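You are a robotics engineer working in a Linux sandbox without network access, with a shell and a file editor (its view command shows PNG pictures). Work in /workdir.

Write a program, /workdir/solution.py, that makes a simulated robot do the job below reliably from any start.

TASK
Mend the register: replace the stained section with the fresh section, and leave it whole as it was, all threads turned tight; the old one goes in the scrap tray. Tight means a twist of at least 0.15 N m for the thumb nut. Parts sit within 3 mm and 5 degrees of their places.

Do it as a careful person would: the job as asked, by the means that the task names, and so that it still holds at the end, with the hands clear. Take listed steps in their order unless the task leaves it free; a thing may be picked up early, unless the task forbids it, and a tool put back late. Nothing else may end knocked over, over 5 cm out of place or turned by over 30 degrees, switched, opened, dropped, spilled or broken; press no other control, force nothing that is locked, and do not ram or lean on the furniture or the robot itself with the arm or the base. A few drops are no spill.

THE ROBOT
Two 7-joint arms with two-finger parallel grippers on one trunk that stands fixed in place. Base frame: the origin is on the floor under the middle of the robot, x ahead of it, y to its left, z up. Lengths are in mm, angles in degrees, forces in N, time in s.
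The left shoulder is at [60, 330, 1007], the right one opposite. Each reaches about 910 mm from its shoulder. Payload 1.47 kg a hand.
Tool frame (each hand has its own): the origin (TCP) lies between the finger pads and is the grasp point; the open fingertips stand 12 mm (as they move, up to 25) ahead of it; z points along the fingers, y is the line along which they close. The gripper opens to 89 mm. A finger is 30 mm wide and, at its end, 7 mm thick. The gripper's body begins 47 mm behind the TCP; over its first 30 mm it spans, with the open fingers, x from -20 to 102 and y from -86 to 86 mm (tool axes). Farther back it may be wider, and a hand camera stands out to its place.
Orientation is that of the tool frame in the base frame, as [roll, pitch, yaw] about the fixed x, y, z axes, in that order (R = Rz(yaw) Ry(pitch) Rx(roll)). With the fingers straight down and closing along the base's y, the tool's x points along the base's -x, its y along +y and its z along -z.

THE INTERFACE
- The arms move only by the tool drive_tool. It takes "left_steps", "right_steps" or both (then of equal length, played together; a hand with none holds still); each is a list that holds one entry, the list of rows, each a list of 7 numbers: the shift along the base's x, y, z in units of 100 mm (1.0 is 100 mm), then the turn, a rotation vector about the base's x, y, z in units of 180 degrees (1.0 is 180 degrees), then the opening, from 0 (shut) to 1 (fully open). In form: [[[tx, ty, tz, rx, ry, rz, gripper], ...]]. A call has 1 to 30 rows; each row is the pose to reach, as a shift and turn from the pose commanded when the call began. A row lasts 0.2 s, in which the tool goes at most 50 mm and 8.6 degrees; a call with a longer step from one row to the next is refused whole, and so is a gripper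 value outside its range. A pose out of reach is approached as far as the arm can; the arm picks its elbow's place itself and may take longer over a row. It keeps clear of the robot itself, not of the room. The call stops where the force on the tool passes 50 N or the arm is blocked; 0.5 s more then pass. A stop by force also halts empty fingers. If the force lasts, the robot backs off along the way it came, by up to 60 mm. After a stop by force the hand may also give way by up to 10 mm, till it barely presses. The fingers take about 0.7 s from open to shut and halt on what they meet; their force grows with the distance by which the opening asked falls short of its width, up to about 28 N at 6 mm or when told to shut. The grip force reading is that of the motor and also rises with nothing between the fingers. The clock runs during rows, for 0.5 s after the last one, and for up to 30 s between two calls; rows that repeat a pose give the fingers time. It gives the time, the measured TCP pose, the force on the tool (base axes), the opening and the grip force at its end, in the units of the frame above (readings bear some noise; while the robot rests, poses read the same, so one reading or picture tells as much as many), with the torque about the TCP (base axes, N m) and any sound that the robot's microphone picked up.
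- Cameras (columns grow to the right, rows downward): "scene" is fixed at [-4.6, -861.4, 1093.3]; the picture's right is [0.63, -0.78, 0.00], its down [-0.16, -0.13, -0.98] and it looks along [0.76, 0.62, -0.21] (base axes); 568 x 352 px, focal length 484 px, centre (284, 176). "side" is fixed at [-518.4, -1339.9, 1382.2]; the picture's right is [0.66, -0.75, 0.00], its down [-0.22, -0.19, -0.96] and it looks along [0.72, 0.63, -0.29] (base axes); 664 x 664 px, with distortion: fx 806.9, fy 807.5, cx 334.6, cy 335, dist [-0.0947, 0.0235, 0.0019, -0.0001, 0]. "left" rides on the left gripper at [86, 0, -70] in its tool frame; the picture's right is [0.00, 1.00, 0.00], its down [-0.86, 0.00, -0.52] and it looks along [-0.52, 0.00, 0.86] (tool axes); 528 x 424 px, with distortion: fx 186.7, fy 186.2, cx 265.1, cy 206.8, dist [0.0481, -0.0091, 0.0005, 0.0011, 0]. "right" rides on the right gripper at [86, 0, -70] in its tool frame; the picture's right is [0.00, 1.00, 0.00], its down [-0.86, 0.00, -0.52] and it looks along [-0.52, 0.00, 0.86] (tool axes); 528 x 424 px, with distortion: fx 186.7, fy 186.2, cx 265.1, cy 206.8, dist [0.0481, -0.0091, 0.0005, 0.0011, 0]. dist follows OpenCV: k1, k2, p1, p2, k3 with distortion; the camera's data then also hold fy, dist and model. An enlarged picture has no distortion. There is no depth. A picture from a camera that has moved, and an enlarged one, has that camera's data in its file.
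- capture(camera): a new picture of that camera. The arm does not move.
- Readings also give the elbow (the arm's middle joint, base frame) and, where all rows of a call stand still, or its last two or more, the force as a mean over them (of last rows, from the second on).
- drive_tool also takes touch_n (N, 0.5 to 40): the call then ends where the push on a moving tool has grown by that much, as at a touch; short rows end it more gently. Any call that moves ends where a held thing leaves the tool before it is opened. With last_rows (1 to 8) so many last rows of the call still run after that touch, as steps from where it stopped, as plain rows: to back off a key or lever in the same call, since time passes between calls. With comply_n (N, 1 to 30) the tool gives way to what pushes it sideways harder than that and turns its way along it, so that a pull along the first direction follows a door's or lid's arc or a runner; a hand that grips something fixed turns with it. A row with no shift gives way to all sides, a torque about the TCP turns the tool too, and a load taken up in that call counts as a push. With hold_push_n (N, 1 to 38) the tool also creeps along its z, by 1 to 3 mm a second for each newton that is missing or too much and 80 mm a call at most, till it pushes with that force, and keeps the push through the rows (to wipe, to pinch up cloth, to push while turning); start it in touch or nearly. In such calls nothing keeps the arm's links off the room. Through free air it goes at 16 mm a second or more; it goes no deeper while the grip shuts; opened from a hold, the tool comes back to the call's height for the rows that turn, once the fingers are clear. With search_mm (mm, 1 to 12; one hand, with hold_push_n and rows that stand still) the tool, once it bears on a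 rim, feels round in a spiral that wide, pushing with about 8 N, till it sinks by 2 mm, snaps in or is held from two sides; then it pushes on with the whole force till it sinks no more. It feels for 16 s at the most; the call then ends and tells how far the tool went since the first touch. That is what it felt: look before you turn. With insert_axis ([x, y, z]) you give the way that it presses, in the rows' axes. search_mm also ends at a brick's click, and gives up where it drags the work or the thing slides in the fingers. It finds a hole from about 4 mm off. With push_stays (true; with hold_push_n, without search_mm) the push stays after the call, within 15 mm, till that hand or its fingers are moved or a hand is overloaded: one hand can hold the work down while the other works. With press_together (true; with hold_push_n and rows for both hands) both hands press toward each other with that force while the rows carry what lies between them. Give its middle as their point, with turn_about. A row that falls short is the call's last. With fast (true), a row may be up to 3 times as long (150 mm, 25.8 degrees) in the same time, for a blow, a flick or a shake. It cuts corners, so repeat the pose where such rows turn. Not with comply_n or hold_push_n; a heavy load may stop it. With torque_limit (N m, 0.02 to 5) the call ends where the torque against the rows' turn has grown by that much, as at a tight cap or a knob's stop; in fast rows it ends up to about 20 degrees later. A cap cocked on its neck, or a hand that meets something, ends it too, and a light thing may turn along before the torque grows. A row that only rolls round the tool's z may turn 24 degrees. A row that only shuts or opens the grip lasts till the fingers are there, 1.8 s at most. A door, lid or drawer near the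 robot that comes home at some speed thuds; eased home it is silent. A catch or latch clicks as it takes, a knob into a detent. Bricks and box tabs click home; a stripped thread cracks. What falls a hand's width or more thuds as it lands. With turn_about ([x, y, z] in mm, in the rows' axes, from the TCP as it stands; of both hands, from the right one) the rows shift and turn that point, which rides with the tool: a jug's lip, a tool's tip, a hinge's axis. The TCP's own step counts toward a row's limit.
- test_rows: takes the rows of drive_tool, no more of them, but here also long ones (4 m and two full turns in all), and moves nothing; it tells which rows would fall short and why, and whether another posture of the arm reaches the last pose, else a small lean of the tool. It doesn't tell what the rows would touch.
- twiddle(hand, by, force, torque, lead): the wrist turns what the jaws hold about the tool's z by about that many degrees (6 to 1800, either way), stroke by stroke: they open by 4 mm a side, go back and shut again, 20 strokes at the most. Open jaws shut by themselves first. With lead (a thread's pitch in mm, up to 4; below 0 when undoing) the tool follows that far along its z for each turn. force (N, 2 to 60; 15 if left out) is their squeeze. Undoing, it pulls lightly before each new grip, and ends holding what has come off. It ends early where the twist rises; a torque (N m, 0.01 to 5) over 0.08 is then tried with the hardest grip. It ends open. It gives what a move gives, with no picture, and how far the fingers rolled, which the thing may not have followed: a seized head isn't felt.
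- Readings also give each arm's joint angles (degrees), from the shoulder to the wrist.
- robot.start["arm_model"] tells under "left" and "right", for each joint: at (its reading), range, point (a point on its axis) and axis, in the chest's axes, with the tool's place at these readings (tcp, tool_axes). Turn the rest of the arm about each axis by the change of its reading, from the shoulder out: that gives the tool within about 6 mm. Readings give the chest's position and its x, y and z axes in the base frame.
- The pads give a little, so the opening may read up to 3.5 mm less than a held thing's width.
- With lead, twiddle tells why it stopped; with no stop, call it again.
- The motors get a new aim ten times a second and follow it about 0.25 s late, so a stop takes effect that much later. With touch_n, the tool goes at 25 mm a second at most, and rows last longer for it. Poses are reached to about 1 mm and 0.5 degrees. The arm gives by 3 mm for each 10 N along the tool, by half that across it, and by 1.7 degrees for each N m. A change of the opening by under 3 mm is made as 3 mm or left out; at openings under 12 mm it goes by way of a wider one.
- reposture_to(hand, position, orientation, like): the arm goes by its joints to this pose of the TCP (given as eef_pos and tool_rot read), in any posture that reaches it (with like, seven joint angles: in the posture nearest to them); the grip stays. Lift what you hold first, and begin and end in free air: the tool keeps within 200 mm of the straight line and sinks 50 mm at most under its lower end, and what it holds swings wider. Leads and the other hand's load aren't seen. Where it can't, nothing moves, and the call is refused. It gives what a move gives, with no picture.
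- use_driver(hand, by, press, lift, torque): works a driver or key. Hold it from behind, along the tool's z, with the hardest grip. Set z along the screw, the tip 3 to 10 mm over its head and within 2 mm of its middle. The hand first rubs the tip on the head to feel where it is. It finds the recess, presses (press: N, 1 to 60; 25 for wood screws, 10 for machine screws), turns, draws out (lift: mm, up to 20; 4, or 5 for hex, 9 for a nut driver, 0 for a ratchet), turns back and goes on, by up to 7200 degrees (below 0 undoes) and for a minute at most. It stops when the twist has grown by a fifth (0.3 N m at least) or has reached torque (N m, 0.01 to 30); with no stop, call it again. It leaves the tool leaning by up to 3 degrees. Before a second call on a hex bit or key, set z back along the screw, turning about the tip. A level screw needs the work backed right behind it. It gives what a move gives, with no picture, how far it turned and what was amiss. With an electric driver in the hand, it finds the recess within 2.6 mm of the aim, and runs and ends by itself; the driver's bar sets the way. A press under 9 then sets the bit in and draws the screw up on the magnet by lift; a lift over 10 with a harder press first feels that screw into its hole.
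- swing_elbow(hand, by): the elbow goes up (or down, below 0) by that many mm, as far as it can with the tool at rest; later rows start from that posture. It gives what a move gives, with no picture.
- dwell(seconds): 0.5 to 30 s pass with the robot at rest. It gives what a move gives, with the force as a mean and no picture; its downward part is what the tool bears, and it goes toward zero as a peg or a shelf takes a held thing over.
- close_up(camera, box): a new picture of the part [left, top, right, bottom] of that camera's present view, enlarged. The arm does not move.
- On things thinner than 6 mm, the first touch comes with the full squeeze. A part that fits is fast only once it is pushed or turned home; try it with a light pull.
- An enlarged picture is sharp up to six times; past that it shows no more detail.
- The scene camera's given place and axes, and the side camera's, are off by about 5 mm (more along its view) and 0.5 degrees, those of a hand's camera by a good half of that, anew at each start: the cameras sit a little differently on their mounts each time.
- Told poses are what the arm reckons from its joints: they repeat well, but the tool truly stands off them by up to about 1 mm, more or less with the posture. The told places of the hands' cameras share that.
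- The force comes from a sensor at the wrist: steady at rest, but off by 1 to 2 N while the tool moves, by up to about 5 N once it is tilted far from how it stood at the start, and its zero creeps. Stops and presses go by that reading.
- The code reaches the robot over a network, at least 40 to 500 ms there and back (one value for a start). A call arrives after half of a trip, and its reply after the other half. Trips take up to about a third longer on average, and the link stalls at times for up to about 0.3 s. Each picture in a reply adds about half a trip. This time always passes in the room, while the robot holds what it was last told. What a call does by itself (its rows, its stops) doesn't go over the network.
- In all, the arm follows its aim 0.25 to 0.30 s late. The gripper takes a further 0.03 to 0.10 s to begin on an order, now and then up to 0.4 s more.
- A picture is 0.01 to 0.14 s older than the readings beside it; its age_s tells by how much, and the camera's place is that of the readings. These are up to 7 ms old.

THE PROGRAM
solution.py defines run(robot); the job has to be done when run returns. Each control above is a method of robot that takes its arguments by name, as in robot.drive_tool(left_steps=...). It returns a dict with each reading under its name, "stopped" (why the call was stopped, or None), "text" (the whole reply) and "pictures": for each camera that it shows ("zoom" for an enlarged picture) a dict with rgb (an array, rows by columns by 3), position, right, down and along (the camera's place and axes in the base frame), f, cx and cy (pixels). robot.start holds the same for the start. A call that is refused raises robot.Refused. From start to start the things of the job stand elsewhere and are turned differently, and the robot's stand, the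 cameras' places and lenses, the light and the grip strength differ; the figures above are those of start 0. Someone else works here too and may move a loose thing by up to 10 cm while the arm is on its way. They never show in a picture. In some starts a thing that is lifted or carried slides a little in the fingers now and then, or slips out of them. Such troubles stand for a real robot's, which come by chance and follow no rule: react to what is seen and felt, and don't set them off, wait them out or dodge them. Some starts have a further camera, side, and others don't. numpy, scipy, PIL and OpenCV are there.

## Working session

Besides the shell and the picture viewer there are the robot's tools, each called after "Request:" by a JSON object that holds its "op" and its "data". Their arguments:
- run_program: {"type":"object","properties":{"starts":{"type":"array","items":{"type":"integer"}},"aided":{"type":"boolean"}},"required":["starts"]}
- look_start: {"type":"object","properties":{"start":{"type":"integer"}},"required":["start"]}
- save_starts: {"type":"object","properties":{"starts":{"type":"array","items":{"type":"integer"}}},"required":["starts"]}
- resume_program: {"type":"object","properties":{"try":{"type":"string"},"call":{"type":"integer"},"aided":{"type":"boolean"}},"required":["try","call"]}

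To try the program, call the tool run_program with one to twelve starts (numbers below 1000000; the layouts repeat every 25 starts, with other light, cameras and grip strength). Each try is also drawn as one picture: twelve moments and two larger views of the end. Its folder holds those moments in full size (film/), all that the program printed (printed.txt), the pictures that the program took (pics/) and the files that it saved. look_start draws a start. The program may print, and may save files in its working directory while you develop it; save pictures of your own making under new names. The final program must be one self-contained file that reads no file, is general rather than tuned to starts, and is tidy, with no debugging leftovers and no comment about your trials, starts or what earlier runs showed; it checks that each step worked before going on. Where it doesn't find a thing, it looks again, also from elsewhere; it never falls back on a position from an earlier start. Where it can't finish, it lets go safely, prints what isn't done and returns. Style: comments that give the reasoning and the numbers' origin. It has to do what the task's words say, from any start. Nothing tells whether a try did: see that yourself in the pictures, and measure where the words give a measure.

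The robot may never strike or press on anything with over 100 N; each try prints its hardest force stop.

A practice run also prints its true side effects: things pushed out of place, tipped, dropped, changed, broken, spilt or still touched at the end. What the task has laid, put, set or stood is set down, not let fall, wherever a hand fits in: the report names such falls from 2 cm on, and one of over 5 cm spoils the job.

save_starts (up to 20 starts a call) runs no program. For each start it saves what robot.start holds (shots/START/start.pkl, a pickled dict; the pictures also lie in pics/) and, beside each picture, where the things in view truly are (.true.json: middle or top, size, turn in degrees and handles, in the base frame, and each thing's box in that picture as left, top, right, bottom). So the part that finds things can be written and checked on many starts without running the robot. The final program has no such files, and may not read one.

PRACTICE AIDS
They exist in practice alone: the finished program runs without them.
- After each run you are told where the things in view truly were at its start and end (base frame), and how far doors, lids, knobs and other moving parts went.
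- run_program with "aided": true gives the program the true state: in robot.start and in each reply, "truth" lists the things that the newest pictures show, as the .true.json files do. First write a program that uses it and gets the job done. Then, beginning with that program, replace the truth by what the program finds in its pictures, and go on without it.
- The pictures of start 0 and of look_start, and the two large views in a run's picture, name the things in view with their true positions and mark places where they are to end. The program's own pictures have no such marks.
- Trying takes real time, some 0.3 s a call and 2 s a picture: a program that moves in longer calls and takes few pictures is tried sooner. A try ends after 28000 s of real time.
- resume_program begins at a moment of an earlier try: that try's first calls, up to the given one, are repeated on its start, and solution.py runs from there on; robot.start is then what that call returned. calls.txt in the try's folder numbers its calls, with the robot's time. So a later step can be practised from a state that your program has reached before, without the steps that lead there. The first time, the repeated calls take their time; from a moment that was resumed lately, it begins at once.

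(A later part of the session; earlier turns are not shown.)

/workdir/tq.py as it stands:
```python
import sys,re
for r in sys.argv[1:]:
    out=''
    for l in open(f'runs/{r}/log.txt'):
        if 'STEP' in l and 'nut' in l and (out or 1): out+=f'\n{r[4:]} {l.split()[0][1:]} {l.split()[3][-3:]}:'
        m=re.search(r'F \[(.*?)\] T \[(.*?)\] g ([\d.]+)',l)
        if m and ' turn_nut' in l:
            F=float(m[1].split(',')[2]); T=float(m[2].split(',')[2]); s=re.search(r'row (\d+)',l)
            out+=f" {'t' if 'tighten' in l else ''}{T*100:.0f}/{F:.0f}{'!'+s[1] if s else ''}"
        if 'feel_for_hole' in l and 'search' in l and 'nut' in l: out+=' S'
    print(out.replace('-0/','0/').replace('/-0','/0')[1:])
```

Request:
{"op": "run_program", "data": {"starts": [1,7,12,18,6,0,10,14], "aided": true}}

```text
start 1: the program ran to its end; ended at 1082 s after 652 calls; force stops 0; side effects: register nut is still touched; picture: runs/019_start1/film.png
truly, at the start (base frame, mm): register back board middle [588.0, -6.0, 788.0], turned -75.0 degrees; blue section middle [589.0, -6.0, 769.0], turned -75.0 degrees; pink section middle [589.0, -6.0, 778.0], turned -75.0 degrees; yellow section middle [589.0, -6.0, 787.0], turned -75.0 degrees; fresh section middle [794.0, 160.0, 761.0], turned -42.0 degrees; register front board middle [588.0, -6.0, 804.0], turned -75.0 degrees; thumb nut middle [590.0, 51.0, 814.0], turned -75.0 degrees; thumb nut middle [617.0, -55.0, 814.0], turned -75.0 degrees; stained section middle [589.0, -6.0, 796.0], turned -75.0 degrees; scrap tray top [630.0, -257.0, 761.0], turned -60.0 degrees; scrap tray middle [630.0, -257.0, 769.0], turned -60.0 degrees; short work board middle [681.0, -106.0, 752.0], turned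 -93.0 degrees
truly, at the end (base frame, mm): register back board middle [580.0, -3.0, 788.0], turned -60.0 degrees; blue section middle [580.0, -3.0, 769.0], turned -60.0 degrees; pink section middle [580.0, -3.0, 778.0], turned -60.0 degrees; yellow section middle [580.0, -3.0, 787.0], turned -60.0 degrees; fresh section middle [581.0, -4.0, 796.0], turned -60.0 degrees; register front board middle [580.0, -4.0, 804.0], turned -60.0 degrees; thumb nut middle [566.0, 52.0, 814.0], turned 101.0 degrees; thumb nut middle [622.0, -43.0, 814.0], turned 104.0 degrees; stained section middle [631.0, -253.0, 765.0], turned -147.0 degrees; scrap tray top [630.0, -257.0, 761.0], turned -60.0 degrees; short work board middle [681.0, -105.0, 752.0], turned -93.0 degrees; scrap tray middle [630.0, -257.0, 769.0], turned -60.0 degrees; laundry basket middle [1026.0, 32.0, 803.0], turned -95.0 degrees; blue t-shirt middle [1030.0, 40.0, 790.0], its own corners (two of the hem, then the upper outer ends) [[950.0, 39.0, 757.0], [1022.0, 44.0, 757.0], [1071.0, -61.0, 757.0], [982.0, 120.0, 757.0]], the middle of its top edge [1116.0, 10.0, 764.0], 20% lying open
Setback: the fingers cannot get at the thumb nut.
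Setback: the thumb nut does not stay in its place.
Setback: the thumb nut is not between the fingers.
undo [10, -11, -25, -21, -19, -17, -7, -3, -2, -2, -1, -2, -2, -3]
undo [-10, -7, -4, -3, 1, 8, -29, -25, -31, -34, -28, -19, -10, 3]
sim 1082.1 calls 652 real 1466

start 7: the program ran to its end; ended at 940 s after 484 calls; force stops 0; side effects: none; picture: runs/019_start7/film.png
truly, at the start (base frame, mm): register back board middle [682.0, 119.0, 784.0], turned -70.0 degrees; blue section middle [683.0, 119.0, 766.0], turned -70.0 degrees; pink section middle [683.0, 119.0, 775.0], turned -70.0 degrees; yellow section middle [683.0, 119.0, 784.0], turned -70.0 degrees; fresh section middle [718.0, -44.0, 758.0], turned 166.0 degrees; register front board middle [682.0, 119.0, 801.0], turned -70.0 degrees; thumb nut middle [678.0, 176.0, 810.0], turned -70.0 degrees; thumb nut middle [717.0, 73.0, 810.0], turned -70.0 degrees; stained section middle [683.0, 119.0, 793.0], turned -70.0 degrees; scrap tray top [706.0, -272.0, 757.0], turned -94.0 degrees; short work board middle [674.0, -39.0, 749.0], turned -94.0 degrees; scrap tray middle [706.0, -272.0, 766.0], turned -94.0 degrees
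truly, at the end (base frame, mm): register back board middle [531.0, 12.0, 784.0], turned -88.0 degrees; blue section middle [531.0, 12.0, 766.0], turned -88.0 degrees; pink section middle [530.0, 12.0, 775.0], turned -88.0 degrees; yellow section middle [530.0, 12.0, 784.0], turned -88.0 degrees; fresh section middle [531.0, 12.0, 793.0], turned -88.0 degrees; register front board middle [613.0, 64.0, 781.0], turned -101.0 degrees; thumb nut middle [578.0, 35.0, 759.0], turned 157.0 degrees; thumb nut middle [549.0, -140.0, 759.0], turned 151.0 degrees; stained section middle [705.0, -272.0, 762.0], turned -5.0 degrees; scrap tray top [706.0, -272.0, 757.0], turned -94.0 degrees; short work board middle [674.0, -39.0, 749.0], turned -94.0 degrees; scrap tray middle [706.0, -272.0, 766.0], turned -94.0 degrees; laundry basket middle [1026.0, 98.0, 799.0], turned -93.0 degrees; blue t-shirt middle [1030.0, 107.0, 786.0], its own corners (two of the hem, then the upper outer ends) [[950.0, 103.0, 754.0], [1022.0, 111.0, 754.0], [1074.0, 7.0, 753.0], [979.0, 185.0, 753.0]], the middle of its top edge [1117.0, 80.0, 760.0], 20% lying open
Setback: the cover is not between the fingers.
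STUCK put the cover on the cover is not to be seen
sim 940.0 calls 484 real 1142

start 12: the program ran to its end; ended at 1300 s after 899 calls; force stops 0; side effects: none; picture: runs/019_start12/film.png
truly, at the start (base frame, mm): register back board middle [624.0, 3.0, 771.0], turned -73.0 degrees; blue section middle [625.0, 3.0, 753.0], turned -73.0 degrees; pink section middle [625.0, 3.0, 762.0], turned -73.0 degrees; yellow section middle [625.0, 3.0, 771.0], turned -73.0 degrees; fresh section middle [792.0, 152.0, 745.0], turned -148.0 degrees; register front board middle [624.0, 3.0, 788.0], turned -73.0 degrees; thumb nut middle [624.0, 60.0, 798.0], turned -73.0 degrees; thumb nut middle [656.0, -45.0, 798.0], turned -73.0 degrees; stained section middle [625.0, 3.0, 780.0], turned -73.0 degrees; scrap tray top [737.0, -273.0, 744.0], turned -91.0 degrees; short work board middle [691.0, -42.0, 736.0], turned -91.0 degrees
truly, at the end (base frame, mm): register back board middle [624.0, 1.0, 771.0], turned -70.0 degrees; blue section middle [624.0, 1.0, 753.0], turned -71.0 degrees; pink section middle [625.0, 1.0, 762.0], turned -70.0 degrees; yellow section middle [625.0, 1.0, 771.0], turned -70.0 degrees; fresh section middle [719.0, 181.0, 745.0], turned -178.0 degrees; register front board middle [543.0, -172.0, 744.0], turned -81.0 degrees; thumb nut middle [580.0, 153.0, 746.0], turned -154.0 degrees; thumb nut middle [689.0, -143.0, 746.0], turned -151.0 degrees; stained section middle [702.0, 47.0, 745.0], turned -68.0 degrees; scrap tray top [737.0, -273.0, 744.0], turned -91.0 degrees; short work board middle [691.0, -42.0, 736.0], turned -91.0 degrees; scrap tray middle [737.0, -273.0, 753.0], turned -91.0 degrees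; laundry basket middle [1038.0, 99.0, 786.0], turned -91.0 degrees; blue t-shirt middle [1043.0, 108.0, 773.0], its own corners (two of the hem, then the upper outer ends) [[963.0, 102.0, 741.0], [1034.0, 111.0, 741.0], [1089.0, 8.0, 740.0], [990.0, 185.0, 740.0]], the middle of its top edge [1130.0, 82.0, 748.0], 20% lying open
Setback: the stained section slipped out of the fingers.
Setback: the stained section cannot be brought within reach.
Setback: the stained section cannot be brought within reach.
Setback: the stained section cannot be brought within reach.
Setback: the stained section cannot be brought within reach.
Setback: the stained section cannot be brought within reach.
STUCK put the stained section in the scrap tray the stained section cannot be brought within reach
sim 1299.9 calls 899 real 1448

start 18: the program ran to its end; ended at 352 s after 181 calls; force stops 0; side effects: none; picture: runs/019_start18/film.png
truly, at the start (base frame, mm): register back board middle [707.0, -46.0, 771.0], turned -137.0 degrees; blue section middle [708.0, -46.0, 752.0], turned -137.0 degrees; pink section middle [708.0, -46.0, 761.0], turned -137.0 degrees; yellow section middle [708.0, -46.0, 770.0], turned -137.0 degrees; fresh section middle [721.0, 161.0, 744.0], turned 82.0 degrees; register front board middle [707.0, -46.0, 788.0], turned -137.0 degrees; thumb nut middle [758.0, -20.0, 797.0], turned -137.0 degrees; thumb nut middle [678.0, -95.0, 797.0], turned -137.0 degrees; stained section middle [708.0, -46.0, 779.0], turned -137.0 degrees; scrap tray top [761.0, -238.0, 744.0], turned -92.0 degrees
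truly, at the end (base frame, mm): register back board middle [599.0, 2.0, 771.0], turned -89.0 degrees; blue section middle [600.0, 2.0, 752.0], turned -89.0 degrees; pink section middle [600.0, 2.0, 761.0], turned -89.0 degrees; yellow section middle [600.0, 2.0, 770.0], turned -89.0 degrees; fresh section middle [722.0, 161.0, 744.0], turned 82.0 degrees; register front board middle [599.0, 2.0, 788.0], turned -89.0 degrees; thumb nut middle [685.0, 35.0, 745.0], turned -170.0 degrees; thumb nut middle [613.0, -62.0, 803.0], turned 177.0 degrees; stained section middle [600.0, 2.0, 779.0], turned -89.0 degrees; scrap tray top [761.0, -238.0, 744.0], turned -92.0 degrees; short work board middle [719.0, -6.0, 735.0], turned -92.0 degrees; scrap tray middle [761.0, -238.0, 752.0], turned -92.0 degrees; laundry basket middle [1055.0, 35.0, 786.0], turned -94.0 degrees; blue t-shirt middle [1060.0, 44.0, 773.0], its own corners (two of the hem, then the upper outer ends) [[980.0, 42.0, 740.0], [1052.0, 48.0, 740.0], [1101.0, -58.0, 740.0], [1011.0, 124.0, 740.0]], the middle of its top edge [1145.0, 14.0, 747.0], 20% lying open
STUCK take the second nut off the thumb nut is not to be seen
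sim 352.2 calls 181 real 473

start 6: the program ran to its end; ended at 608 s after 302 calls; force stops 0; side effects: register stained on the floor; register stained was dropped, not set down; picture: runs/019_start6/film.png
truly, at the start (base frame, mm): register back board middle [725.0, 126.0, 782.0], turned -40.0 degrees; blue section middle [725.0, 127.0, 764.0], turned -40.0 degrees; pink section middle [725.0, 127.0, 773.0], turned -40.0 degrees; yellow section middle [725.0, 127.0, 782.0], turned -40.0 degrees; fresh section middle [897.0, 280.0, 756.0], turned -107.0 degrees; register front board middle [725.0, 126.0, 799.0], turned -40.0 degrees; thumb nut middle [693.0, 174.0, 809.0], turned -40.0 degrees; thumb nut middle [777.0, 103.0, 809.0], turned -40.0 degrees; stained section middle [725.0, 127.0, 791.0], turned -40.0 degrees; scrap tray top [692.0, -171.0, 755.0], turned 175.0 degrees; scrap tray middle [692.0, -171.0, 764.0], turned 175.0 degrees
truly, at the end (base frame, mm): register back board middle [634.0, 71.0, 782.0], turned -88.0 degrees; blue section middle [634.0, 71.0, 764.0], turned -88.0 degrees; pink section middle [634.0, 70.0, 773.0], turned -88.0 degrees; yellow section middle [634.0, 70.0, 782.0], turned -88.0 degrees; fresh section middle [767.0, 265.0, 756.0], turned -109.0 degrees; register front board middle [622.0, 239.0, 755.0], turned -148.0 degrees; thumb nut middle [723.0, 119.0, 757.0], turned 174.0 degrees; thumb nut middle [680.0, 202.0, 757.0], turned -169.0 degrees; stained section middle [293.0, -175.0, 7.0], turned 27.0 degrees; scrap tray top [692.0, -171.0, 755.0], turned 175.0 degrees; scrap tray middle [692.0, -171.0, 764.0], turned 175.0 degrees; short work board middle [784.0, -35.0, 747.0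], turned -86.0 degrees
STUCK put the stained section in the scrap tray the stained section is not to be seen
sim 608.1 calls 302 real 791

start 0: the program ran to its end; ended at 501 s after 219 calls; force stops 0; side effects: none; picture: runs/019_start0/film.png
truly, at the start (base frame, mm): register back board middle [698.0, -174.0, 778.0], turned -47.0 degrees; blue section middle [699.0, -174.0, 759.0], turned -47.0 degrees; pink section middle [699.0, -174.0, 768.0], turned -47.0 degrees; yellow section middle [699.0, -174.0, 777.0], turned -47.0 degrees; fresh section middle [803.0, 20.0, 751.0], turned 85.0 degrees; register front board middle [698.0, -174.0, 794.0], turned -47.0 degrees; thumb nut middle [672.0, -123.0, 804.0], turned -47.0 degrees; thumb nut middle [748.0, -203.0, 804.0], turned -47.0 degrees; stained section middle [699.0, -174.0, 786.0], turned -47.0 degrees; scrap tray top [735.0, -441.0, 751.0], turned -98.0 degrees
truly, at the end (base frame, mm): register back board middle [626.0, -7.0, 778.0], turned -87.0 degrees; blue section middle [626.0, -7.0, 759.0], turned -87.0 degrees; pink section middle [626.0, -7.0, 768.0], turned -87.0 degrees; yellow section middle [626.0, -8.0, 777.0], turned -87.0 degrees; fresh section middle [711.0, -155.0, 751.0], turned 55.0 degrees; register front board middle [558.0, -99.0, 749.0], turned -90.0 degrees; thumb nut middle [709.0, 77.0, 752.0], turned -168.0 degrees; thumb nut middle [663.0, -289.0, 752.0], turned 176.0 degrees; stained section middle [626.0, -8.0, 786.0], turned -87.0 degrees; scrap tray top [735.0, -441.0, 751.0], turned -98.0 degrees; short work board middle [718.0, -206.0, 742.0], turned -98.0 degrees; scrap tray middle [735.0, -441.0, 759.0], turned -98.0 degrees
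STUCK take the cover off the cover is not to be seen
sim 500.0 calls 219 real 678

start 10: the program ran to its end; ended at 774 s after 407 calls; force stops 0; side effects: none; picture: runs/019_start10/film.png
truly, at the start (base frame, mm): register back board middle [687.0, -3.0, 786.0], turned -108.0 degrees; blue section middle [688.0, -3.0, 768.0], turned -108.0 degrees; pink section middle [688.0, -3.0, 777.0], turned -108.0 degrees; yellow section middle [688.0, -3.0, 786.0], turned -108.0 degrees; fresh section middle [753.0, 171.0, 760.0], turned 159.0 degrees; register front board middle [688.0, -3.0, 803.0], turned -108.0 degrees; thumb nut middle [719.0, 44.0, 813.0], turned -108.0 degrees; thumb nut middle [686.0, -60.0, 813.0], turned -108.0 degrees; stained section middle [688.0, -3.0, 795.0], turned -108.0 degrees; scrap tray top [760.0, -212.0, 759.0], turned -88.0 degrees; short work board middle [702.0, 16.0, 751.0], turned -88.0 degrees
truly, at the end (base frame, mm): register back board middle [602.0, 1.0, 786.0], turned -87.0 degrees; blue section middle [602.0, 1.0, 768.0], turned -87.0 degrees; pink section middle [602.0, 1.0, 777.0], turned -87.0 degrees; yellow section middle [602.0, 1.0, 786.0], turned -87.0 degrees; fresh section middle [603.0, 1.0, 795.0], turned -88.0 degrees; register front board middle [560.0, 224.0, 759.0], turned -88.0 degrees; thumb nut middle [664.0, 35.0, 761.0], turned -61.0 degrees; thumb nut middle [607.0, -119.0, 766.0], turned 132.0 degrees; stained section middle [760.0, -212.0, 764.0], turned 2.0 degrees; scrap tray top [760.0, -212.0, 759.0], turned -88.0 degrees; short work board middle [702.0, 16.0, 751.0], turned -88.0 degrees; scrap tray middle [760.0, -212.0, 768.0], turned -88.0 degrees
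Setback: the fresh section slipped out of the fingers.
STUCK put the fresh section in the register is not to be seen
sim 773.5 calls 407 real 977

start 14: the program ran to its end; ended at 693 s after 354 calls; force stops 0; side effects: none; picture: runs/019_start14/film.png
truly, at the start (base frame, mm): register back board middle [655.0, -107.0, 782.0], turned -128.0 degrees; blue section middle [655.0, -107.0, 764.0], turned -128.0 degrees; pink section middle [655.0, -107.0, 773.0], turned -128.0 degrees; yellow section middle [655.0, -107.0, 782.0], turned -128.0 degrees; fresh section middle [762.0, 72.0, 756.0], turned 15.0 degrees; register front board middle [655.0, -107.0, 799.0], turned -128.0 degrees; thumb nut middle [701.0, -73.0, 809.0], turned -128.0 degrees; thumb nut middle [633.0, -160.0, 809.0], turned -128.0 degrees; stained section middle [655.0, -107.0, 791.0], turned -128.0 degrees; scrap tray top [730.0, -311.0, 755.0], turned -93.0 degrees; scrap tray middle [730.0, -311.0, 764.0], turned -93.0 degrees; short work board middle [693.0, -79.0, 747.0], turned -93.0 degrees
truly, at the end (base frame, mm): register back board middle [596.0, 0.0, 782.0], turned -89.0 degrees; blue section middle [596.0, 0.0, 764.0], turned -89.0 degrees; pink section middle [596.0, 0.0, 773.0], turned -89.0 degrees; yellow section middle [596.0, 0.0, 782.0], turned -89.0 degrees; fresh section middle [602.0, 15.0, 791.0], turned -47.0 degrees; register front board middle [699.0, -125.0, 755.0], turned 74.0 degrees; thumb nut middle [560.0, 160.0, 757.0], turned -169.0 degrees; thumb nut middle [603.0, -154.0, 757.0], turned 169.0 degrees; stained section middle [730.0, -312.0, 760.0], turned 177.0 degrees; scrap tray top [730.0, -312.0, 755.0], turned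 -93.0 degrees; short work board middle [693.0, -79.0, 747.0], turned -93.0 degrees; scrap tray middle [730.0, -312.0, 764.0], turned -93.0 degrees; laundry basket middle [1029.0, 50.0, 797.0], turned -95.0 degrees
STUCK put the fresh section in the register is not to be seen
sim 692.8 calls 354 real 885
```

```bash
cd /workdir && cat dr; for s in 1 7 12 18 6 0 10 14; do echo "== $s"; grep "DROP\|FOUND\|MISHAP" runs/019_start$s/log.txt | grep -v "MISHAP dropped" | tail -n 9 | sed 's/\.[0-9]//g; s/ section//; s/thumb //' | tr '\n' ';' | cut -c1-700; echo; done; cat mont.py | head -20
```

```text
#!/bin/bash
for r in "$@"; do echo -n "$r: "; grep -h "DROP\|FOUND\|MISHAP\|  [lr] shove.*touch" /workdir/runs/$r/log.txt | grep -v "MISHAP dropped" | sed 's/^\[\([0-9]*\) [0-9]*\] */\1:/; s/[lr] shove.*/SHOVE/; s/MISHAP \(.\{0,36\}\).*/!\1/; s/the //g; s/ section//; s/thumb //; s/\.[0-9]\([ )]\)/\1/g' | tr '\n' ' '; echo; done
== 1
[379 652] FOUND cover (205 16 25 y66 t0);[457 794] MISHAP the fingers cannot get at the nut;[486 837] MISHAP the nut does not stay in its place;[496 852] MISHAP the nut is not between the fingers;[504 862] FOUND nut (84 -36 -0 y72);[536 903] DROP nut (64 6 73 y-92 t0);[542 910] FOUND nut (65 5 52 y69);[553 923] DROP nut (65 4 67 y73);[560 932] FOUND nut (65 5 52 y66);

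== 7
[286 568] FOUND stained (142 54 6 y-2 t10);[343 653] DROP fresh (32 73 75 y-11 t0);[350 661] FOUND fresh (29 65 7 y-8 t12);[362 696] DROP fresh (30 66 77 y-9 t9);[369 708] FOUND fresh (26 67 6 y-7 t12);[433 807] DROP cover (-62 42 76 y6 t0);[439 814] FOUND cover (-60 40 25 y3 t60);[445 837] MISHAP the cover is not between the fingers;[484 940] MISHAP the cover is not to be seen;

== 12
[254 486] FOUND stained (35 -24 35 y-30 t0);[264 514] DROP stained (35 -23 71 y-30 t0);[271 523] FOUND stained (25 -53 9 y-0 t16);[290 572] FOUND stained (-58 -61 -1 y-1);[396 712] MISHAP the stained cannot be brought within reach;[521 860] MISHAP the stained cannot be brought within reach;[646 1005] MISHAP the stained cannot be brought within reach;[772 1151] MISHAP the stained cannot be brought within reach;[899 1300] MISHAP the stained cannot be brought within reach;

== 18
[147 293] DROP nut (65 11 74 y26);[181 352] MISHAP the nut is not to be seen;

== 6
[179 362] DROP cover (-12 -0 74 y-2 t0);[186 370] FOUND cover (-13 0 56 y-1 t23);[195 393] DROP cover (-16 83 86 y-19 t0);[201 400] FOUND cover (-17 82 9 y-17 t6);[246 466] DROP stained (16 3 73 y-4 t0);[254 480] FOUND stained (17 -24 36 y-3 t1);[268 517] DROP stained (126 10 73 y-29 t1);[302 608] MISHAP the stained is not to be seen;

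== 0
[188 414] DROP cover (89 -26 74 y-0 t0);[219 500] MISHAP the cover is not to be seen;

== 10
[259 501] FOUND stained (42 81 5 y-12 t10);[285 555] FOUND stained (245 -23 -0 y2);[320 600] DROP fresh (-108 80 73 y-96 t0);[327 609] FOUND fresh (-109 80 0 y-95);[339 626] MISHAP the fresh slipped out of the fingers;[347 637] FOUND fresh (-111 80 -0 y-95);[363 661] DROP fresh (0 -0 70 y-0 t0);[370 670] FOUND fresh (0 0 36 y0 t0);[407 774] MISHAP the register is not to be seen;

== 14
[170 342] FOUND nut (55 15 58 y91);[218 410] DROP stained (232 97 38 y-73 t0);[225 419] FOUND stained (216 92 8 y-84 t7);[242 459] FOUND stained (226 44 6 y-87 t5);[251 484] DROP stained (234 38 40 y-85 t2);[258 494] FOUND stained (230 36 17 y-83 t22);[309 576] DROP fresh (-22 17 74 y33 t0);[316 586] FOUND fresh (-14 5 35 y42 t0);[354 693] MISHAP the register is not to be seen;

import sys
from PIL import Image, ImageDraw
out=sys.argv[1]; cols=int(sys.argv[2]); fs=sys.argv[3:]
ims=[Image.open(f).convert('RGB') for f in fs]
w=max(i.width for i in ims); h=max(i.height for i in ims)
s=min(1,2000/(w*cols))
w=int(w*s);h=int(h*s)
W=Image.new('RGB',(w*cols,h*((len(ims)+cols-1)//cols)))
for k,(i,f) in enumerate(zip(ims,fs)):
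    if s<1: i=i.resize((int(i.width*s),int(i.height*s)),Image.LANCZOS)
    ImageDraw.Draw(i).text((3,3),'/'.join(f.split('/')[-3::2]),fill=(255,255,0))
    W.paste(i,((k%cols)*w,(k//cols)*h))
W.save(out)
```

```bash
cd /workdir && for f in runs/0*/log.txt; do grep -B4 -m5 "MISHAP.*slipped" $f | grep "left the tool\|MISHAP.*slipped" | sed "s#^#${f:5:11} #" | sed 's/  */ /g; s/ F \[.*\] g/ g/; s/stopped in row/row/' | cut -c1-170; done | grep -v MISHAP
```

```text
010_start9/ [154 291] r lift<pick<take_cover_off 7 {'touch_n': 10} [597.1, -1.5, 839.6] [180.0, 0.1, 92.7] g 0.0 J7 -29.3 row 7 (right hand): the held thing left the tool
010_start9/ [304 473] l carry<set_down<park 5 [686.4, 104.3, 841.4] [179.3, -0.5, -88.1] g 12.2 J7 -42.7 row 5 (left hand): the held thing left the tool; 
011_start16 [236 376] r carry<sight_posts<put_plate_on 1 [558.5, -226.9, 799.6] [-179.8, 0.1, 54.6] g 0.0 J7 -70.9 row 1 (right hand): the held thing left the tool; 
011_start16 [262 407] r carry<sight_posts<put_plate_on 4 [573.7, -200.9, 853.5] [179.5, -0.4, 52.1] g 0.0 J7 -59.4 row 4 (right hand): the held thing left the tool; 
011_start16 [388 537] r carry<sight_posts<put_plate_on 6 [656.6, 49.4, 853.8] [179.9, -0.4, -87.0] g 0.0 J7 106.6 row 6 (right hand): the held thing left the tool; 
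011_start21 [239 386] l settle<set_down<shift_to 1 [679.1, 95.1, 852.5] [-179.3, -0.5, 91.6] g 0.0 J7 97.0 row 1 (left hand): the held thing left the tool; 
011_start5/ [266 422] l carry<set_down<park 8 [696.2, 110.0, 846.7] [-179.5, -0.2, 132.4] g 0.0 J7 129.1 row 8 (left hand): the held thing left the tool; 
011_start9/ [75 94] l settle<set_down<park 1 [702.4, 147.4, 779.1] [179.5, -10.1, -20.6] g 0.0 J7 -17.1 row 1 (left hand): the held thing left the tool; 
011_start9/ [204 342] r lift<pick<scrap_stained 8 {'touch_n': 10} [600.6, -0.1, 839.3] [179.8, -0.2, 92.0] g 22.8 J7 -78.5 row 8 (right hand): the held thing left the too
015_start16 [30 54] r carry<line_up<set_down 4 [557.7, -228.8, 791.5] [-179.9, -0.1, -64.1] g 26.9 J7 39.0 row 4 (right hand): the held thing left the tool; 
015_start16 [188 352] r carry<line_up<set_down 3 [647.8, -162.7, 801.6] [179.9, 0.2, 53.0] g 37.9 J7 -58.6 row 3 (right hand): the held thing left the tool; 
015_start16 [323 514] l carry<line_up<slip_over_posts 4 [669.3, 49.5, 856.9] [179.8, 0.0, -83.2] g 0.0 J7 -53.5 row 4 (left hand): the held thing left the tool; 
015_start5/ [121 283] r carry<line_up<set_down 3 [581.7, -142.4, 851.1] [-180.0, -0.3, 125.8] g 0.0 J7 -112.4 row 3 (right hand): the held thing left the tool; 
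015_start9/ [183 347] r lower<set_down<scrap_stained 12 {'touch_n': 3.0} [724.2, -272.2, 778.2] [179.5, -0.1, -4.9] g 0.0 J7 -11.9 row 8 (right hand): the held thing left
017_start12 [83 175] l lift<unscrew<take_nut_off 3 {'touch_n': 10} [623.1, 59.8, 842.7] [180.0, 0.0, 137.4] g 0.0 J7 138.6 row 3 (left hand): the held thing left the tool
017_start5/ [280 526] l lift<pick<take_up 15 {'touch_n': 10} [719.9, 119.5, 802.1] [-179.9, 0.2, -92.8] g 0.0 J7 -68.5 row 7 (left hand): the held thing left the tool; 
019_start10 [339 626] l lift<pick<take_up 15 {'touch_n': 10} [677.1, 115.1, 805.9] [-179.9, -0.2, -3.0] g 18.0 J 12 46 10 77 -9 57 21 row 6 (left hand): the held thing le
019_start12 [247 477] r lift<pick<fetch 8 {'touch_n': 10} [605.5, -67.3, 850.0] [149.9, 0.0, 57.5] g 24.0 J 56 29 -26 107 -26 36 -4 row 8 (right hand): the held thing lef
```

```bash
cd /workdir && python3 tv.py 019_start7 437 451 019_start12 300 019_start18 151 153 019_start6 272 019_start0 192 019_start14 314; ./lg 019_start6 266 275 all | cut -c1-170; ./lg 019_start12 290 325 all | grep -v glance | cut -c1-190
```

```text
[266 515] r lift<pick<scrap_stained 8 {'touch_n': 10} [611 52 849.6] [-180 0.2 89.0] F [0.4 0.5 -0.5] T [-0.09 0.04 0.02] g 54.8 J 38 48 -5 67 4 66 -56 
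[267 515] TRUTH stained section (611 51 829) -91 0
[267 515] fit check_grip<lift<pick<scrap_stained [267] (611 51.8 825.5 y-91 t0.1) -> (610.6 51.7 824.8 y-90.9 t0.3) q=0.99 
[267 515] fit check_grip<lift<pick<scrap_stained [267] (610.6 51.7 824.8 y-90.9 t0.3) -> (610.6 51.7 824.8 y-90.9 t0.5) q=0.99 
[268 517] r carry<line_up<set_down 5 [650.2 -56 849.2] [-179.5 0.1 62.9] F [0.1 0.3 0.5] T [-0.06 0.01 0.01] g 67.2 J 33 43 -12 75 10 63 -43 
[268 517] DROP stained section (126.8 10.1 73.6 y-29.3 t1)
[268 517] MISHAP dropped stained section
[269 518] r rise<clear_hands 1 [649.9 -56.4 860.6] [-179.6 0.1 62.9] F [0.2 0.2 -0.1] T [-0.05 0.01 0.01] g 67.2 J 33 42 -12 74 10 64 -43 ['heard: thud']
[270 520] r travel<look_around<search 6 [668.4 -72.8 941.3] [179.7 0 137.9] F [0.3 0.3 0.5] T [-0.05 0.03 0.02] g 88.8 J 22 41 1 62 0 76 -115 
[271 520] TRUTH stained section (293 -175 7) 27 180
[272 522] r travel<look_around<search 9 [624.2 -57.3 941.1] [-179.9 -0.1 2.7] F [0.1 0.4 0.5] T [-0.07 0 0.02] g 88.8 J 41 34 -21 76 12 72 16 
[274 525] r travel<look_around<search 9 [666.5 -37.5 940.1] [179.8 0 -132.1] F [0.4 0.4 0.3] T [-0.08 0.04 0.02] g 88.8 J 45 51 -40 54 30 84 146 
[275 525] spot spot_near<search<scrap_stained [271 273 275] (618.6 -45.2 750.9 y91.1) q=0.32 1.1s
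[275 525] spot spot_near<search<scrap_stained [271 273 275] (595.6 -27 730.9 y94.5 t83.1) q=0.57 11.1s
[290 572] spot spot_near<search<fetch<scrap_stained [286 288 290] (546.1 36.5 739.9 y-71.8) q=0.90 1.2s
[290 572] spot spot_near<search<fetch<scrap_stained [286 288 290] (546 36.5 741.6 y-71.7 t0.5) q=0.93 11.4s
[290 572] FOUND stained section (-58.6 -61.8 -1.2 y-1.4)
[291 588] l travel<ar 7 [527.3 93.7 854.4] [180 -0.2 -71.9] F [0.3 0.2 -0.3] T [-0.02 0.04 0.02] g 88.8 J 15 18 12 114 -5 48 -42 
[293 588] fit look<ar<pick [293] (546.1 36.5 739.9 y-71.8) -> (546.3 36.4 739.9 y-71.8) q=0.97 
[293 588] fit look<ar<pick [293] (546.3 36.4 739.9 y108.2) -> (547.2 37 739.9 y108.4) q=0.36 
[294 590] l settle<descend<reach_for 2 [527.2 92.8 834.2] [-180 -0.2 -71.5] F [0.3 0 -0.2] T [0 0.05 0.01] g 66.7 J 16 20 12 115 -6 46 -41 
[295 595] l lower<descend<reach_for 18 {'touch_n': 3.0} [527.4 93.1 764.8] [-180 -0.2 -71.5] F [0.4 0 -0.2] T [0.01 0.05 0.02] g 66.7 J 17 28 10 116 -8 36 -39 
[296 596] l fingers<pick<fetch 1 [527.7 92.8 765.0] [-180 -0.2 -71.5] F [1.1 -0.6 1.6] T [0.05 0.07 0.0] g 55.2 J 17 28 10 116 -8 36 -39 
[297 600] l lift<pick<fetch 15 {'touch_n': 10} [527.2 92.9 838.4] [-180 -0.2 -71.5] F [0.3 0.4 -0.8] T [-0.02 0.06 0.02] g 55.2 J 15 20 12 114 -6 46 -41 
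[298 600] TRUTH stained section (547 36 819) -72 0
[298 600] fit check_grip<lift<pick<fetch [298] (546 36.6 813.3 y-71.5) -> (546.6 35.5 814.4 y-71.4 t0.3) q=0.95 
[298 600] fit check_grip<lift<pick<fetch [298] (546.6 35.5 814.4 y-71.4 t0.3) -> (546.6 35.5 814.4 y-71.4 t0.5) q=0.95 
[299 603] l carry<line_up<set_down 6 [677.4 104.7 838.6] [-179.5 -0.1 -71.5] F [0.5 0.3 -0.9] T [-0.01 0.08 0.02] g 55.2 J 14 44 9 74 -8 61 -47 
[300 603] TRUTH stained section (697 48 819) -72 1
[300 603] fit check_grip<line_up<set_down<park [300] (697 47.4 814.5 y-71.4) -> (696.3 47.8 814.1 y-71.4 t0.2) q=0.96 
[300 603] fit check_grip<line_up<set_down<park [300] (696.3 47.8 814.1 y-71.4 t0.2) -> (696.3 47.8 814.2 y-71.4 t0.2) q=0.96 
[301 604] l settle<line_up<set_down 1 [678 104.2 838.5] [-179.5 -0.1 -71.5] F [0.2 0.3 -0.8] T [-0.02 0.03 0.01] g 55.2 J 14 45 9 74 -8 61 -47 
[302 609] l lower<set_down<park 22 {'touch_n': 3.0} [678.1 104.2 765.2] [-179.5 -0.1 -71.5] F [0.2 0.1 -0.1] T [0.02 0.07 0.02] g 55.2 J 14 51 9 76 -9 53 -47 STOP21 force on the tool changed
[303 610] l fingers<let_go<set_down 1 [678.1 104.1 765.2] [-179.1 0.3 -71.5] F [0.3 0.1 -0.1] T [-0.02 0.04 0.01] g 64.3 J 14 51 8 76 -9 53 -46 
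[304 612] l rise<let_go<set_down 5 [678.1 104.1 849.4] [-179.1 0.2 -71.5] F [0.4 0.2 0.0] T [-0.02 0.04 0.02] g 64.3 J 14 44 10 74 -8 63 -47 
[305 612] TRUTH stained section (698 48 745) -72 0
[305 612] fit look<set_down<park<fetch [305] (697 47.3 739.9 y-71.4) -> (696.9 47.6 739.9 y-71.3) q=0.94 
[305 612] fit look<set_down<park<fetch [305] (696.9 47.6 739.9 y108.7) -> (698 47.7 739.9 y108.4) q=0.43 
[306 614] l travel<ar 3 [696.6 47.2 853.7] [180 0.3 -71.5] F [0.4 -0.1 -0.1] T [0.01 0.05 0.02] g 88.3 J 19 56 10 52 -8 73 -44 
[308 614] fit look<ar<pick [308] (696.9 47.6 739.9 y-71.3) -> (696.6 47.5 739.9 y-71.3) q=0.96 
[308 614] fit look<ar<pick [308] (696.6 47.5 739.9 y108.7) -> (697.6 47.8 739.9 y108.9) q=0.45 
[309 616] l settle<descend<reach_for 4 [697.6 47.3 782.2] [-179.9 0.2 -71.5] F [0.4 0.4 0.3] T [-0.06 0.04 0.02] g 66.5 J 19 60 9 56 -9 64 -44 
[310 617] l settle<descend<reach_for 1 [697 47.4 780.9] [180 0.2 -71.5] F [0.4 0.3 -0.3] T [-0.04 0.06 0.01] g 66.5 J 19 60 9 56 -9 64 -44 
[311 619] l lower<descend<reach_for 5 {'touch_n': 3.0} [696.3 47.9 763.8] [180 0.3 -71.5] F [0.4 0.5 -0.1] T [-0.07 0.06 0.02] g 66.5 J 19 61 9 57 -9 63 -44 
[312 620] l fingers<pick<fetch 1 [696.4 47.9 764.1] [180 0.2 -71.5] F [0.5 0.2 -0.1] T [-0.07 0.01 0.02] g 54.7 J 19 61 9 57 -9 63 -44 
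[313 622] l lift<pick<fetch 4 {'touch_n': 10} [696.7 47.9 784.2] [180 0.2 -71.5] F [0.3 0.3 -0.7] T [-0.04 0.04 0.02] g 54.7 J 19 60 9 56 -9 65 -44 
[314 622] TRUTH stained section (697 48 765) -72 0
[314 622] fit check_grip<lift<pick<fetch [314] (696.8 47.5 760 y-71.5) -> (696.6 46.9 760.5 y-71.3 t0.5) q=0.95 
[314 622] fit check_grip<lift<pick<fetch [314] (696.6 46.9 760.5 y-71.3 t0.5) -> (696.5 46.9 760.5 y-71.3 t0.8) q=0.94 
[315 623] l carry<line_up<set_down 1 [696.6 48 784.1] [-179.6 -0.2 -71.5] F [0.3 0.5 -0.8] T [-0.06 0.04 0.02] g 54.7 J 19 59 9 58 -9 63 -44 
[316 623] fit check_grip<line_up<set_down<park [316] (696.7 46.9 760.4 y-71.3 t0.5) -> (696.3 47 760.1 y-71.3 t0.6) q=0.94 
[316 623] fit check_grip<line_up<set_down<park [316] (696.3 47 760.1 y-71.3 t0.6) -> (696.3 47 760.1 y-71.3 t0.7) q=0.94 
[317 624] l settle<line_up<set_down 1 [696.6 47.9 783.9] [-179.3 0.2 -71.5] F [0.4 0.3 -0.8] T [-0.04 0.04 0.03] g 54.7 J 19 59 9 58 -9 63 -43 
[318 627] l lower<set_down<park 9 {'touch_n': 3.0} [696.4 48 764.8] [-179 -0.1 -71.5] F [0.3 0.2 0.0] T [0.02 0.09 0.02] g 54.7 J 19 60 9 59 -10 61 -43 STOP7 force on the tool changed 
[319 628] l fingers<let_go<set_down 1 [696.4 48 764.8] [-179 -0.1 -71.5] F [0.4 0.2 -0.1] T [-0.02 0.05 0.02] g 64.1 J 19 60 9 59 -10 61 -43 
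[320 630] l rise<let_go<set_down 5 [696.1 47.7 850.3] [-179 -0.1 -71.5] F [0.3 0.2 -0.4] T [-0.03 0.04 0.01] g 64.1 J 19 54 10 55 -9 70 -44 
[321 630] TRUTH stained section (697 48 745) -72 0
[321 630] fit look<set_down<park<fetch [321] (696.3 47.1 739.9 y-71.3) -> (696.2 47.4 739.9 y-71.3) q=0.97 
[321 630] fit look<set_down<park<fetch [321] (696.2 47.4 739.9 y108.7) -> (697.2 47.7 739.9 y108.9) q=0.47 
[322 631] l travel<ar 2 [696.4 47.2 855.0] [-179.7 0 -71.5] F [0.5 0.1 -0.2] T [-0.02 0.07 0.02] g 88.8 J 19 55 10 53 -8 72 -44 
[324 631] fit look<ar<pick [324] (696.2 47.4 739.9 y-71.3) -> (696.2 47.5 739.9 y-71.3) q=0.97 
[324 631] fit look<ar<pick [324] (696.2 47.5 739.9 y108.7) -> (697.1 47.7 739.9 y108.8) q=0.44 
[325 634] l settle<descend<reach_for 4 [696.7 47.4 780.7] [180 0.2 -71.0] F [0.3 0.5 -0.4] T [-0.06 0.04 0.02] g 66.7 J 19 60 9 56 -9 64 -43 
```

View /workdir/view/m.png

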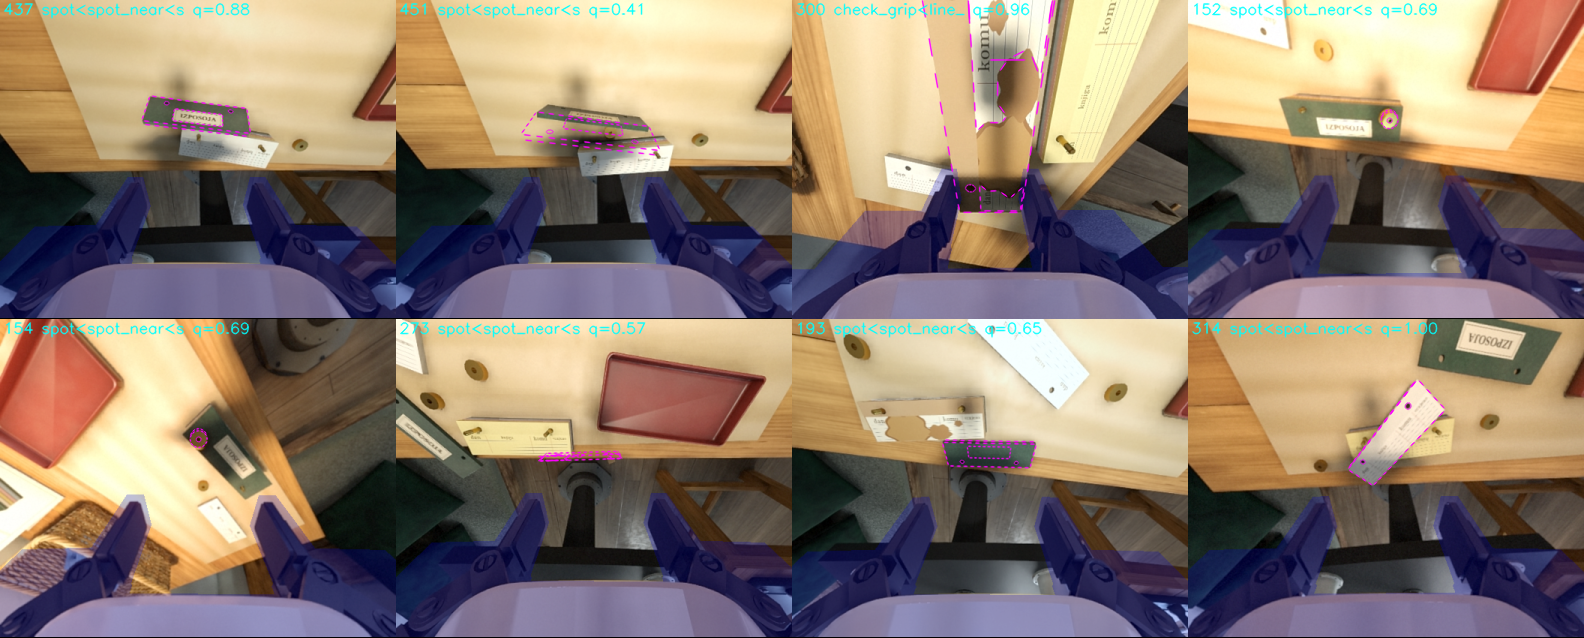

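```bash
cd /workdir && ./lg 019_start1 452 504 | grep -v "glance.*q=\(0.[6-9]\|1\)" | sed 's/<take_up.*\] (/ (/; s/<[a-z_<]* \[[0-9 ]*\]//' | cut -c1-110 | tail -n 48; python3 tq.py 019_start1
```

```text
[453 790] STEP put_nut_on thumb nut
[456 794] fit look (577.7 -97.3 757.9 y-1.4) -> (575.1 -98.8 757.9 y2.1) q=0.54 
[456 794] fit look (575.1 -98.8 757.9 y-177.9) -> (575.1 -98.8 757.9 y-178.3) q=0.54 
[457 794] spot spot_near (634.9 -70.2 757.8 y4.5) q=0.62 0.1s
[457 794] MISHAP the fingers cannot get at the thumb nut
[462 819] fit look (634.9 -70.2 756.4 y4.5) -> (635 -69.1 756.4 y1.3) q=0.45 
[462 819] fit look (635 -69.1 756.4 y-178.7) -> (635.1 -69.1 756.4 y-178.6) q=0.45 
[463 819] spot spot_near (573.7 -97.8 756.4 y-0.4) q=0.82 0.1s
[466 823] fit look (573.7 -97.8 756.4 y-0.4) -> (575.1 -97.5 756.4 y-5.3) q=1.00 
[466 823] fit look (575.1 -97.5 756.4 y174.7) -> (575.1 -97.5 756.4 y174) q=1.00 
[469 828] fit look (575.1 -97.5 756.4 y-5.3) -> (577.9 -98.4 756.4 y-10.6) q=0.23 
[469 828] fit look (577.9 -98.4 756.4 y169.4) -> (577.9 -98.4 756.4 y169.4) q=0.23 
[470 828] spot spot_near (475.6 -19.7 756.4 y1.7) q=0.71 0.1s
[472 830] fit glance (629.6 -256.7 756.3 y30.3) -> (630.7 -260.6 756.3 y31.2) q=0.49 
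[472 830] spot spot_near (577.6 -174.5 756.3 y-149.2) q=0.38 0.0s
[473 830] fit look (475.6 -19.7 756.4 y1.7) -> (479.8 -24.3 756.4 y3.7) q=0.45 
[473 830] fit look (479.8 -24.3 756.4 y-176.3) -> (479.9 -24.5 756.4 y-176.3) q=0.49 
[474 830] spot spot_near (575.2 -97.7 756.4 y-1) q=0.89 0.1s
[477 832] fit look (575.2 -97.7 756.4 y-1) -> (580.9 -107.4 756.4 y-3.3) q=0.29 
[477 832] fit look (580.9 -107.4 756.4 y176.7) -> (581.1 -107.2 756.4 y176.6) q=0.29 
[478 832] spot spot_near (475.5 -40.5 756.3 y-1.5) q=0.72 0.1s
[480 835] spot spot_near (580.7 -173.4 756.3 y-149.2) q=0.37 0.1s
[481 835] fit look (475.5 -40.5 756.4 y-1.5) -> (485.7 -43.9 756.3 y4.4) q=0.20 
[481 835] fit look (485.7 -43.9 756.3 y-175.6) -> (485.6 -44.5 756.3 y-175.5) q=0.34 
[482 835] spot spot_near (575.2 -98 756.4 y-3.4) q=0.85 0.1s
[485 837] fit look (575.2 -98 756.4 y-3.4) -> (578.3 -98.8 756.4 y0) q=0.27 
[485 837] fit look (578.3 -98.8 756.4 y-180) -> (578.2 -98.9 756.4 y-180) q=0.27 
[486 837] spot spot_near (474.9 -37.3 756.4 y-2.1) q=0.74 0.1s
[486 837] MISHAP the thumb nut does not stay in its place
[489 839] fit look<approach<inspect (588.7 -7.6 756.4 y-73.5) -> (588.2 -6.3 756.3 y-73.5) q=0.95 
[489 839] fit look<approach<inspect (588.2 -6.3 756.3 y106.5) -> (588.4 -6.3 756.3 y106.5) q=0.59 
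[490 839] fit measure_posts (588.2 -6.3 756.3 y-73.5) -> (589.1 -5.5 756.3 y-73.5) q=1.00 
[493 844] fit look (575.2 -98.4 756.4 y2.4) -> (574.7 -97.6 756.4 y3.6) q=1.00 
[493 844] fit look (574.7 -97.6 756.4 y-176.4) -> (574.7 -97.6 756.4 y-177.1) q=1.00 
[496 852] MISHAP the thumb nut is not between the fingers
[500 857] TRUTH register back board (590 -4 788) -73 0
[500 857] TRUTH fresh section (590 -4 796) -73 0
[500 857] TRUTH register front board (589 -4 804) -73 0
[500 857] TRUTH thumb nut (589 53 814) 16 0
[500 857] TRUTH thumb nut (577 -97 762) -147 0
[504 862] spot spot_near<search<fetch (577.6 -96.4 756.4 y-1.2) q=0.84 0.4s
[504 862] spot spot_near<search<fetch (577.5 -96.6 759.1 y-2.5) q=0.91 1.7s
[504 862] FOUND thumb nut (84 -36.8 -0 y72.3)
start1 79 off: -3/8 2/0 -1/0 -2/0 0/-1 0/0 0/-1 0/-1 0/0
start1 116 off: -2/7 -2/3 3/0 -2/0 -2/0 4/0 -2/0 -2/0 0/0
start1 403 _on: 5/5 4/5 5/5 4/3 4/4 5/5 5/4 10/1!23 t0/7 t18/8 t26/9 t39/8
start1 453 _on: 4/2 4/2 4/2 3/2 1/2 3/2 4/2 -6/-1!24 t22/8 t28/6 t33/6 11/8 -10/7 -24/7 -20/7 -18/7 -16/7 -6/6 -2/7 -1/7 -1/7 0/5 -1/6 -1/7 -2/5 -8/8 -5/8 -2/7 -1/6 3/6 10/5 -27/6 -23/5 -29/5 -32/6 -26/4 -17/3 -8/2 5/3
```

```bash
cd /workdir && python3 tv.py 019_start1 456 457 466 469 470 477 493 500; ./lg 019_start1 491 497 all | grep -v fit | cut -c1-170
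```

```text
[491 844] r travel<ar 9 [538.9 -122 871.5] [-179.9 -30.1 32.3] F [-0.1 -0.2 -0.9] T [0.05 -0.04 0.03] g 88.8 J 3 6 22 140 22 4 -29 
[494 846] r settle<descend<reach_for 2 [565.8 -103.1 860.1] [179.7 -25 33.5] F [0.1 -0.3 -1.0] T [0.07 -0.02 0.04] g 36.1 J 11 13 13 131 6 12 -16 
[495 850] r lower<descend<reach_for 18 {'touch_n': 3.0} [565.9 -103.2 789.8] [179.7 -25 33.6] F [-0.3 -0.3 -0.9] T [0.07 -0.06 0.03] g 36.1 J 12 23 11 131 4 2 -16 
[496 852] r fingers<pick<take_up 1 [567.2 -102.8 793.9] [179.6 -25.2 33.6] F [-1 -1 4.8] T [0.06 -0.02 0.03] g 0 J 12 23 11 131 4 2 -16 
[496 852] MISHAP the thumb nut is not between the fingers
[497 853] r fingers<clear_hands 1 [567.1 -102.9 793.9] [179.6 -25.2 33.6] F [-0.1 -0.4 -0.8] T [0.07 -0.02 0.03] g 8.1 J 12 23 11 131 4 2 -16 
```

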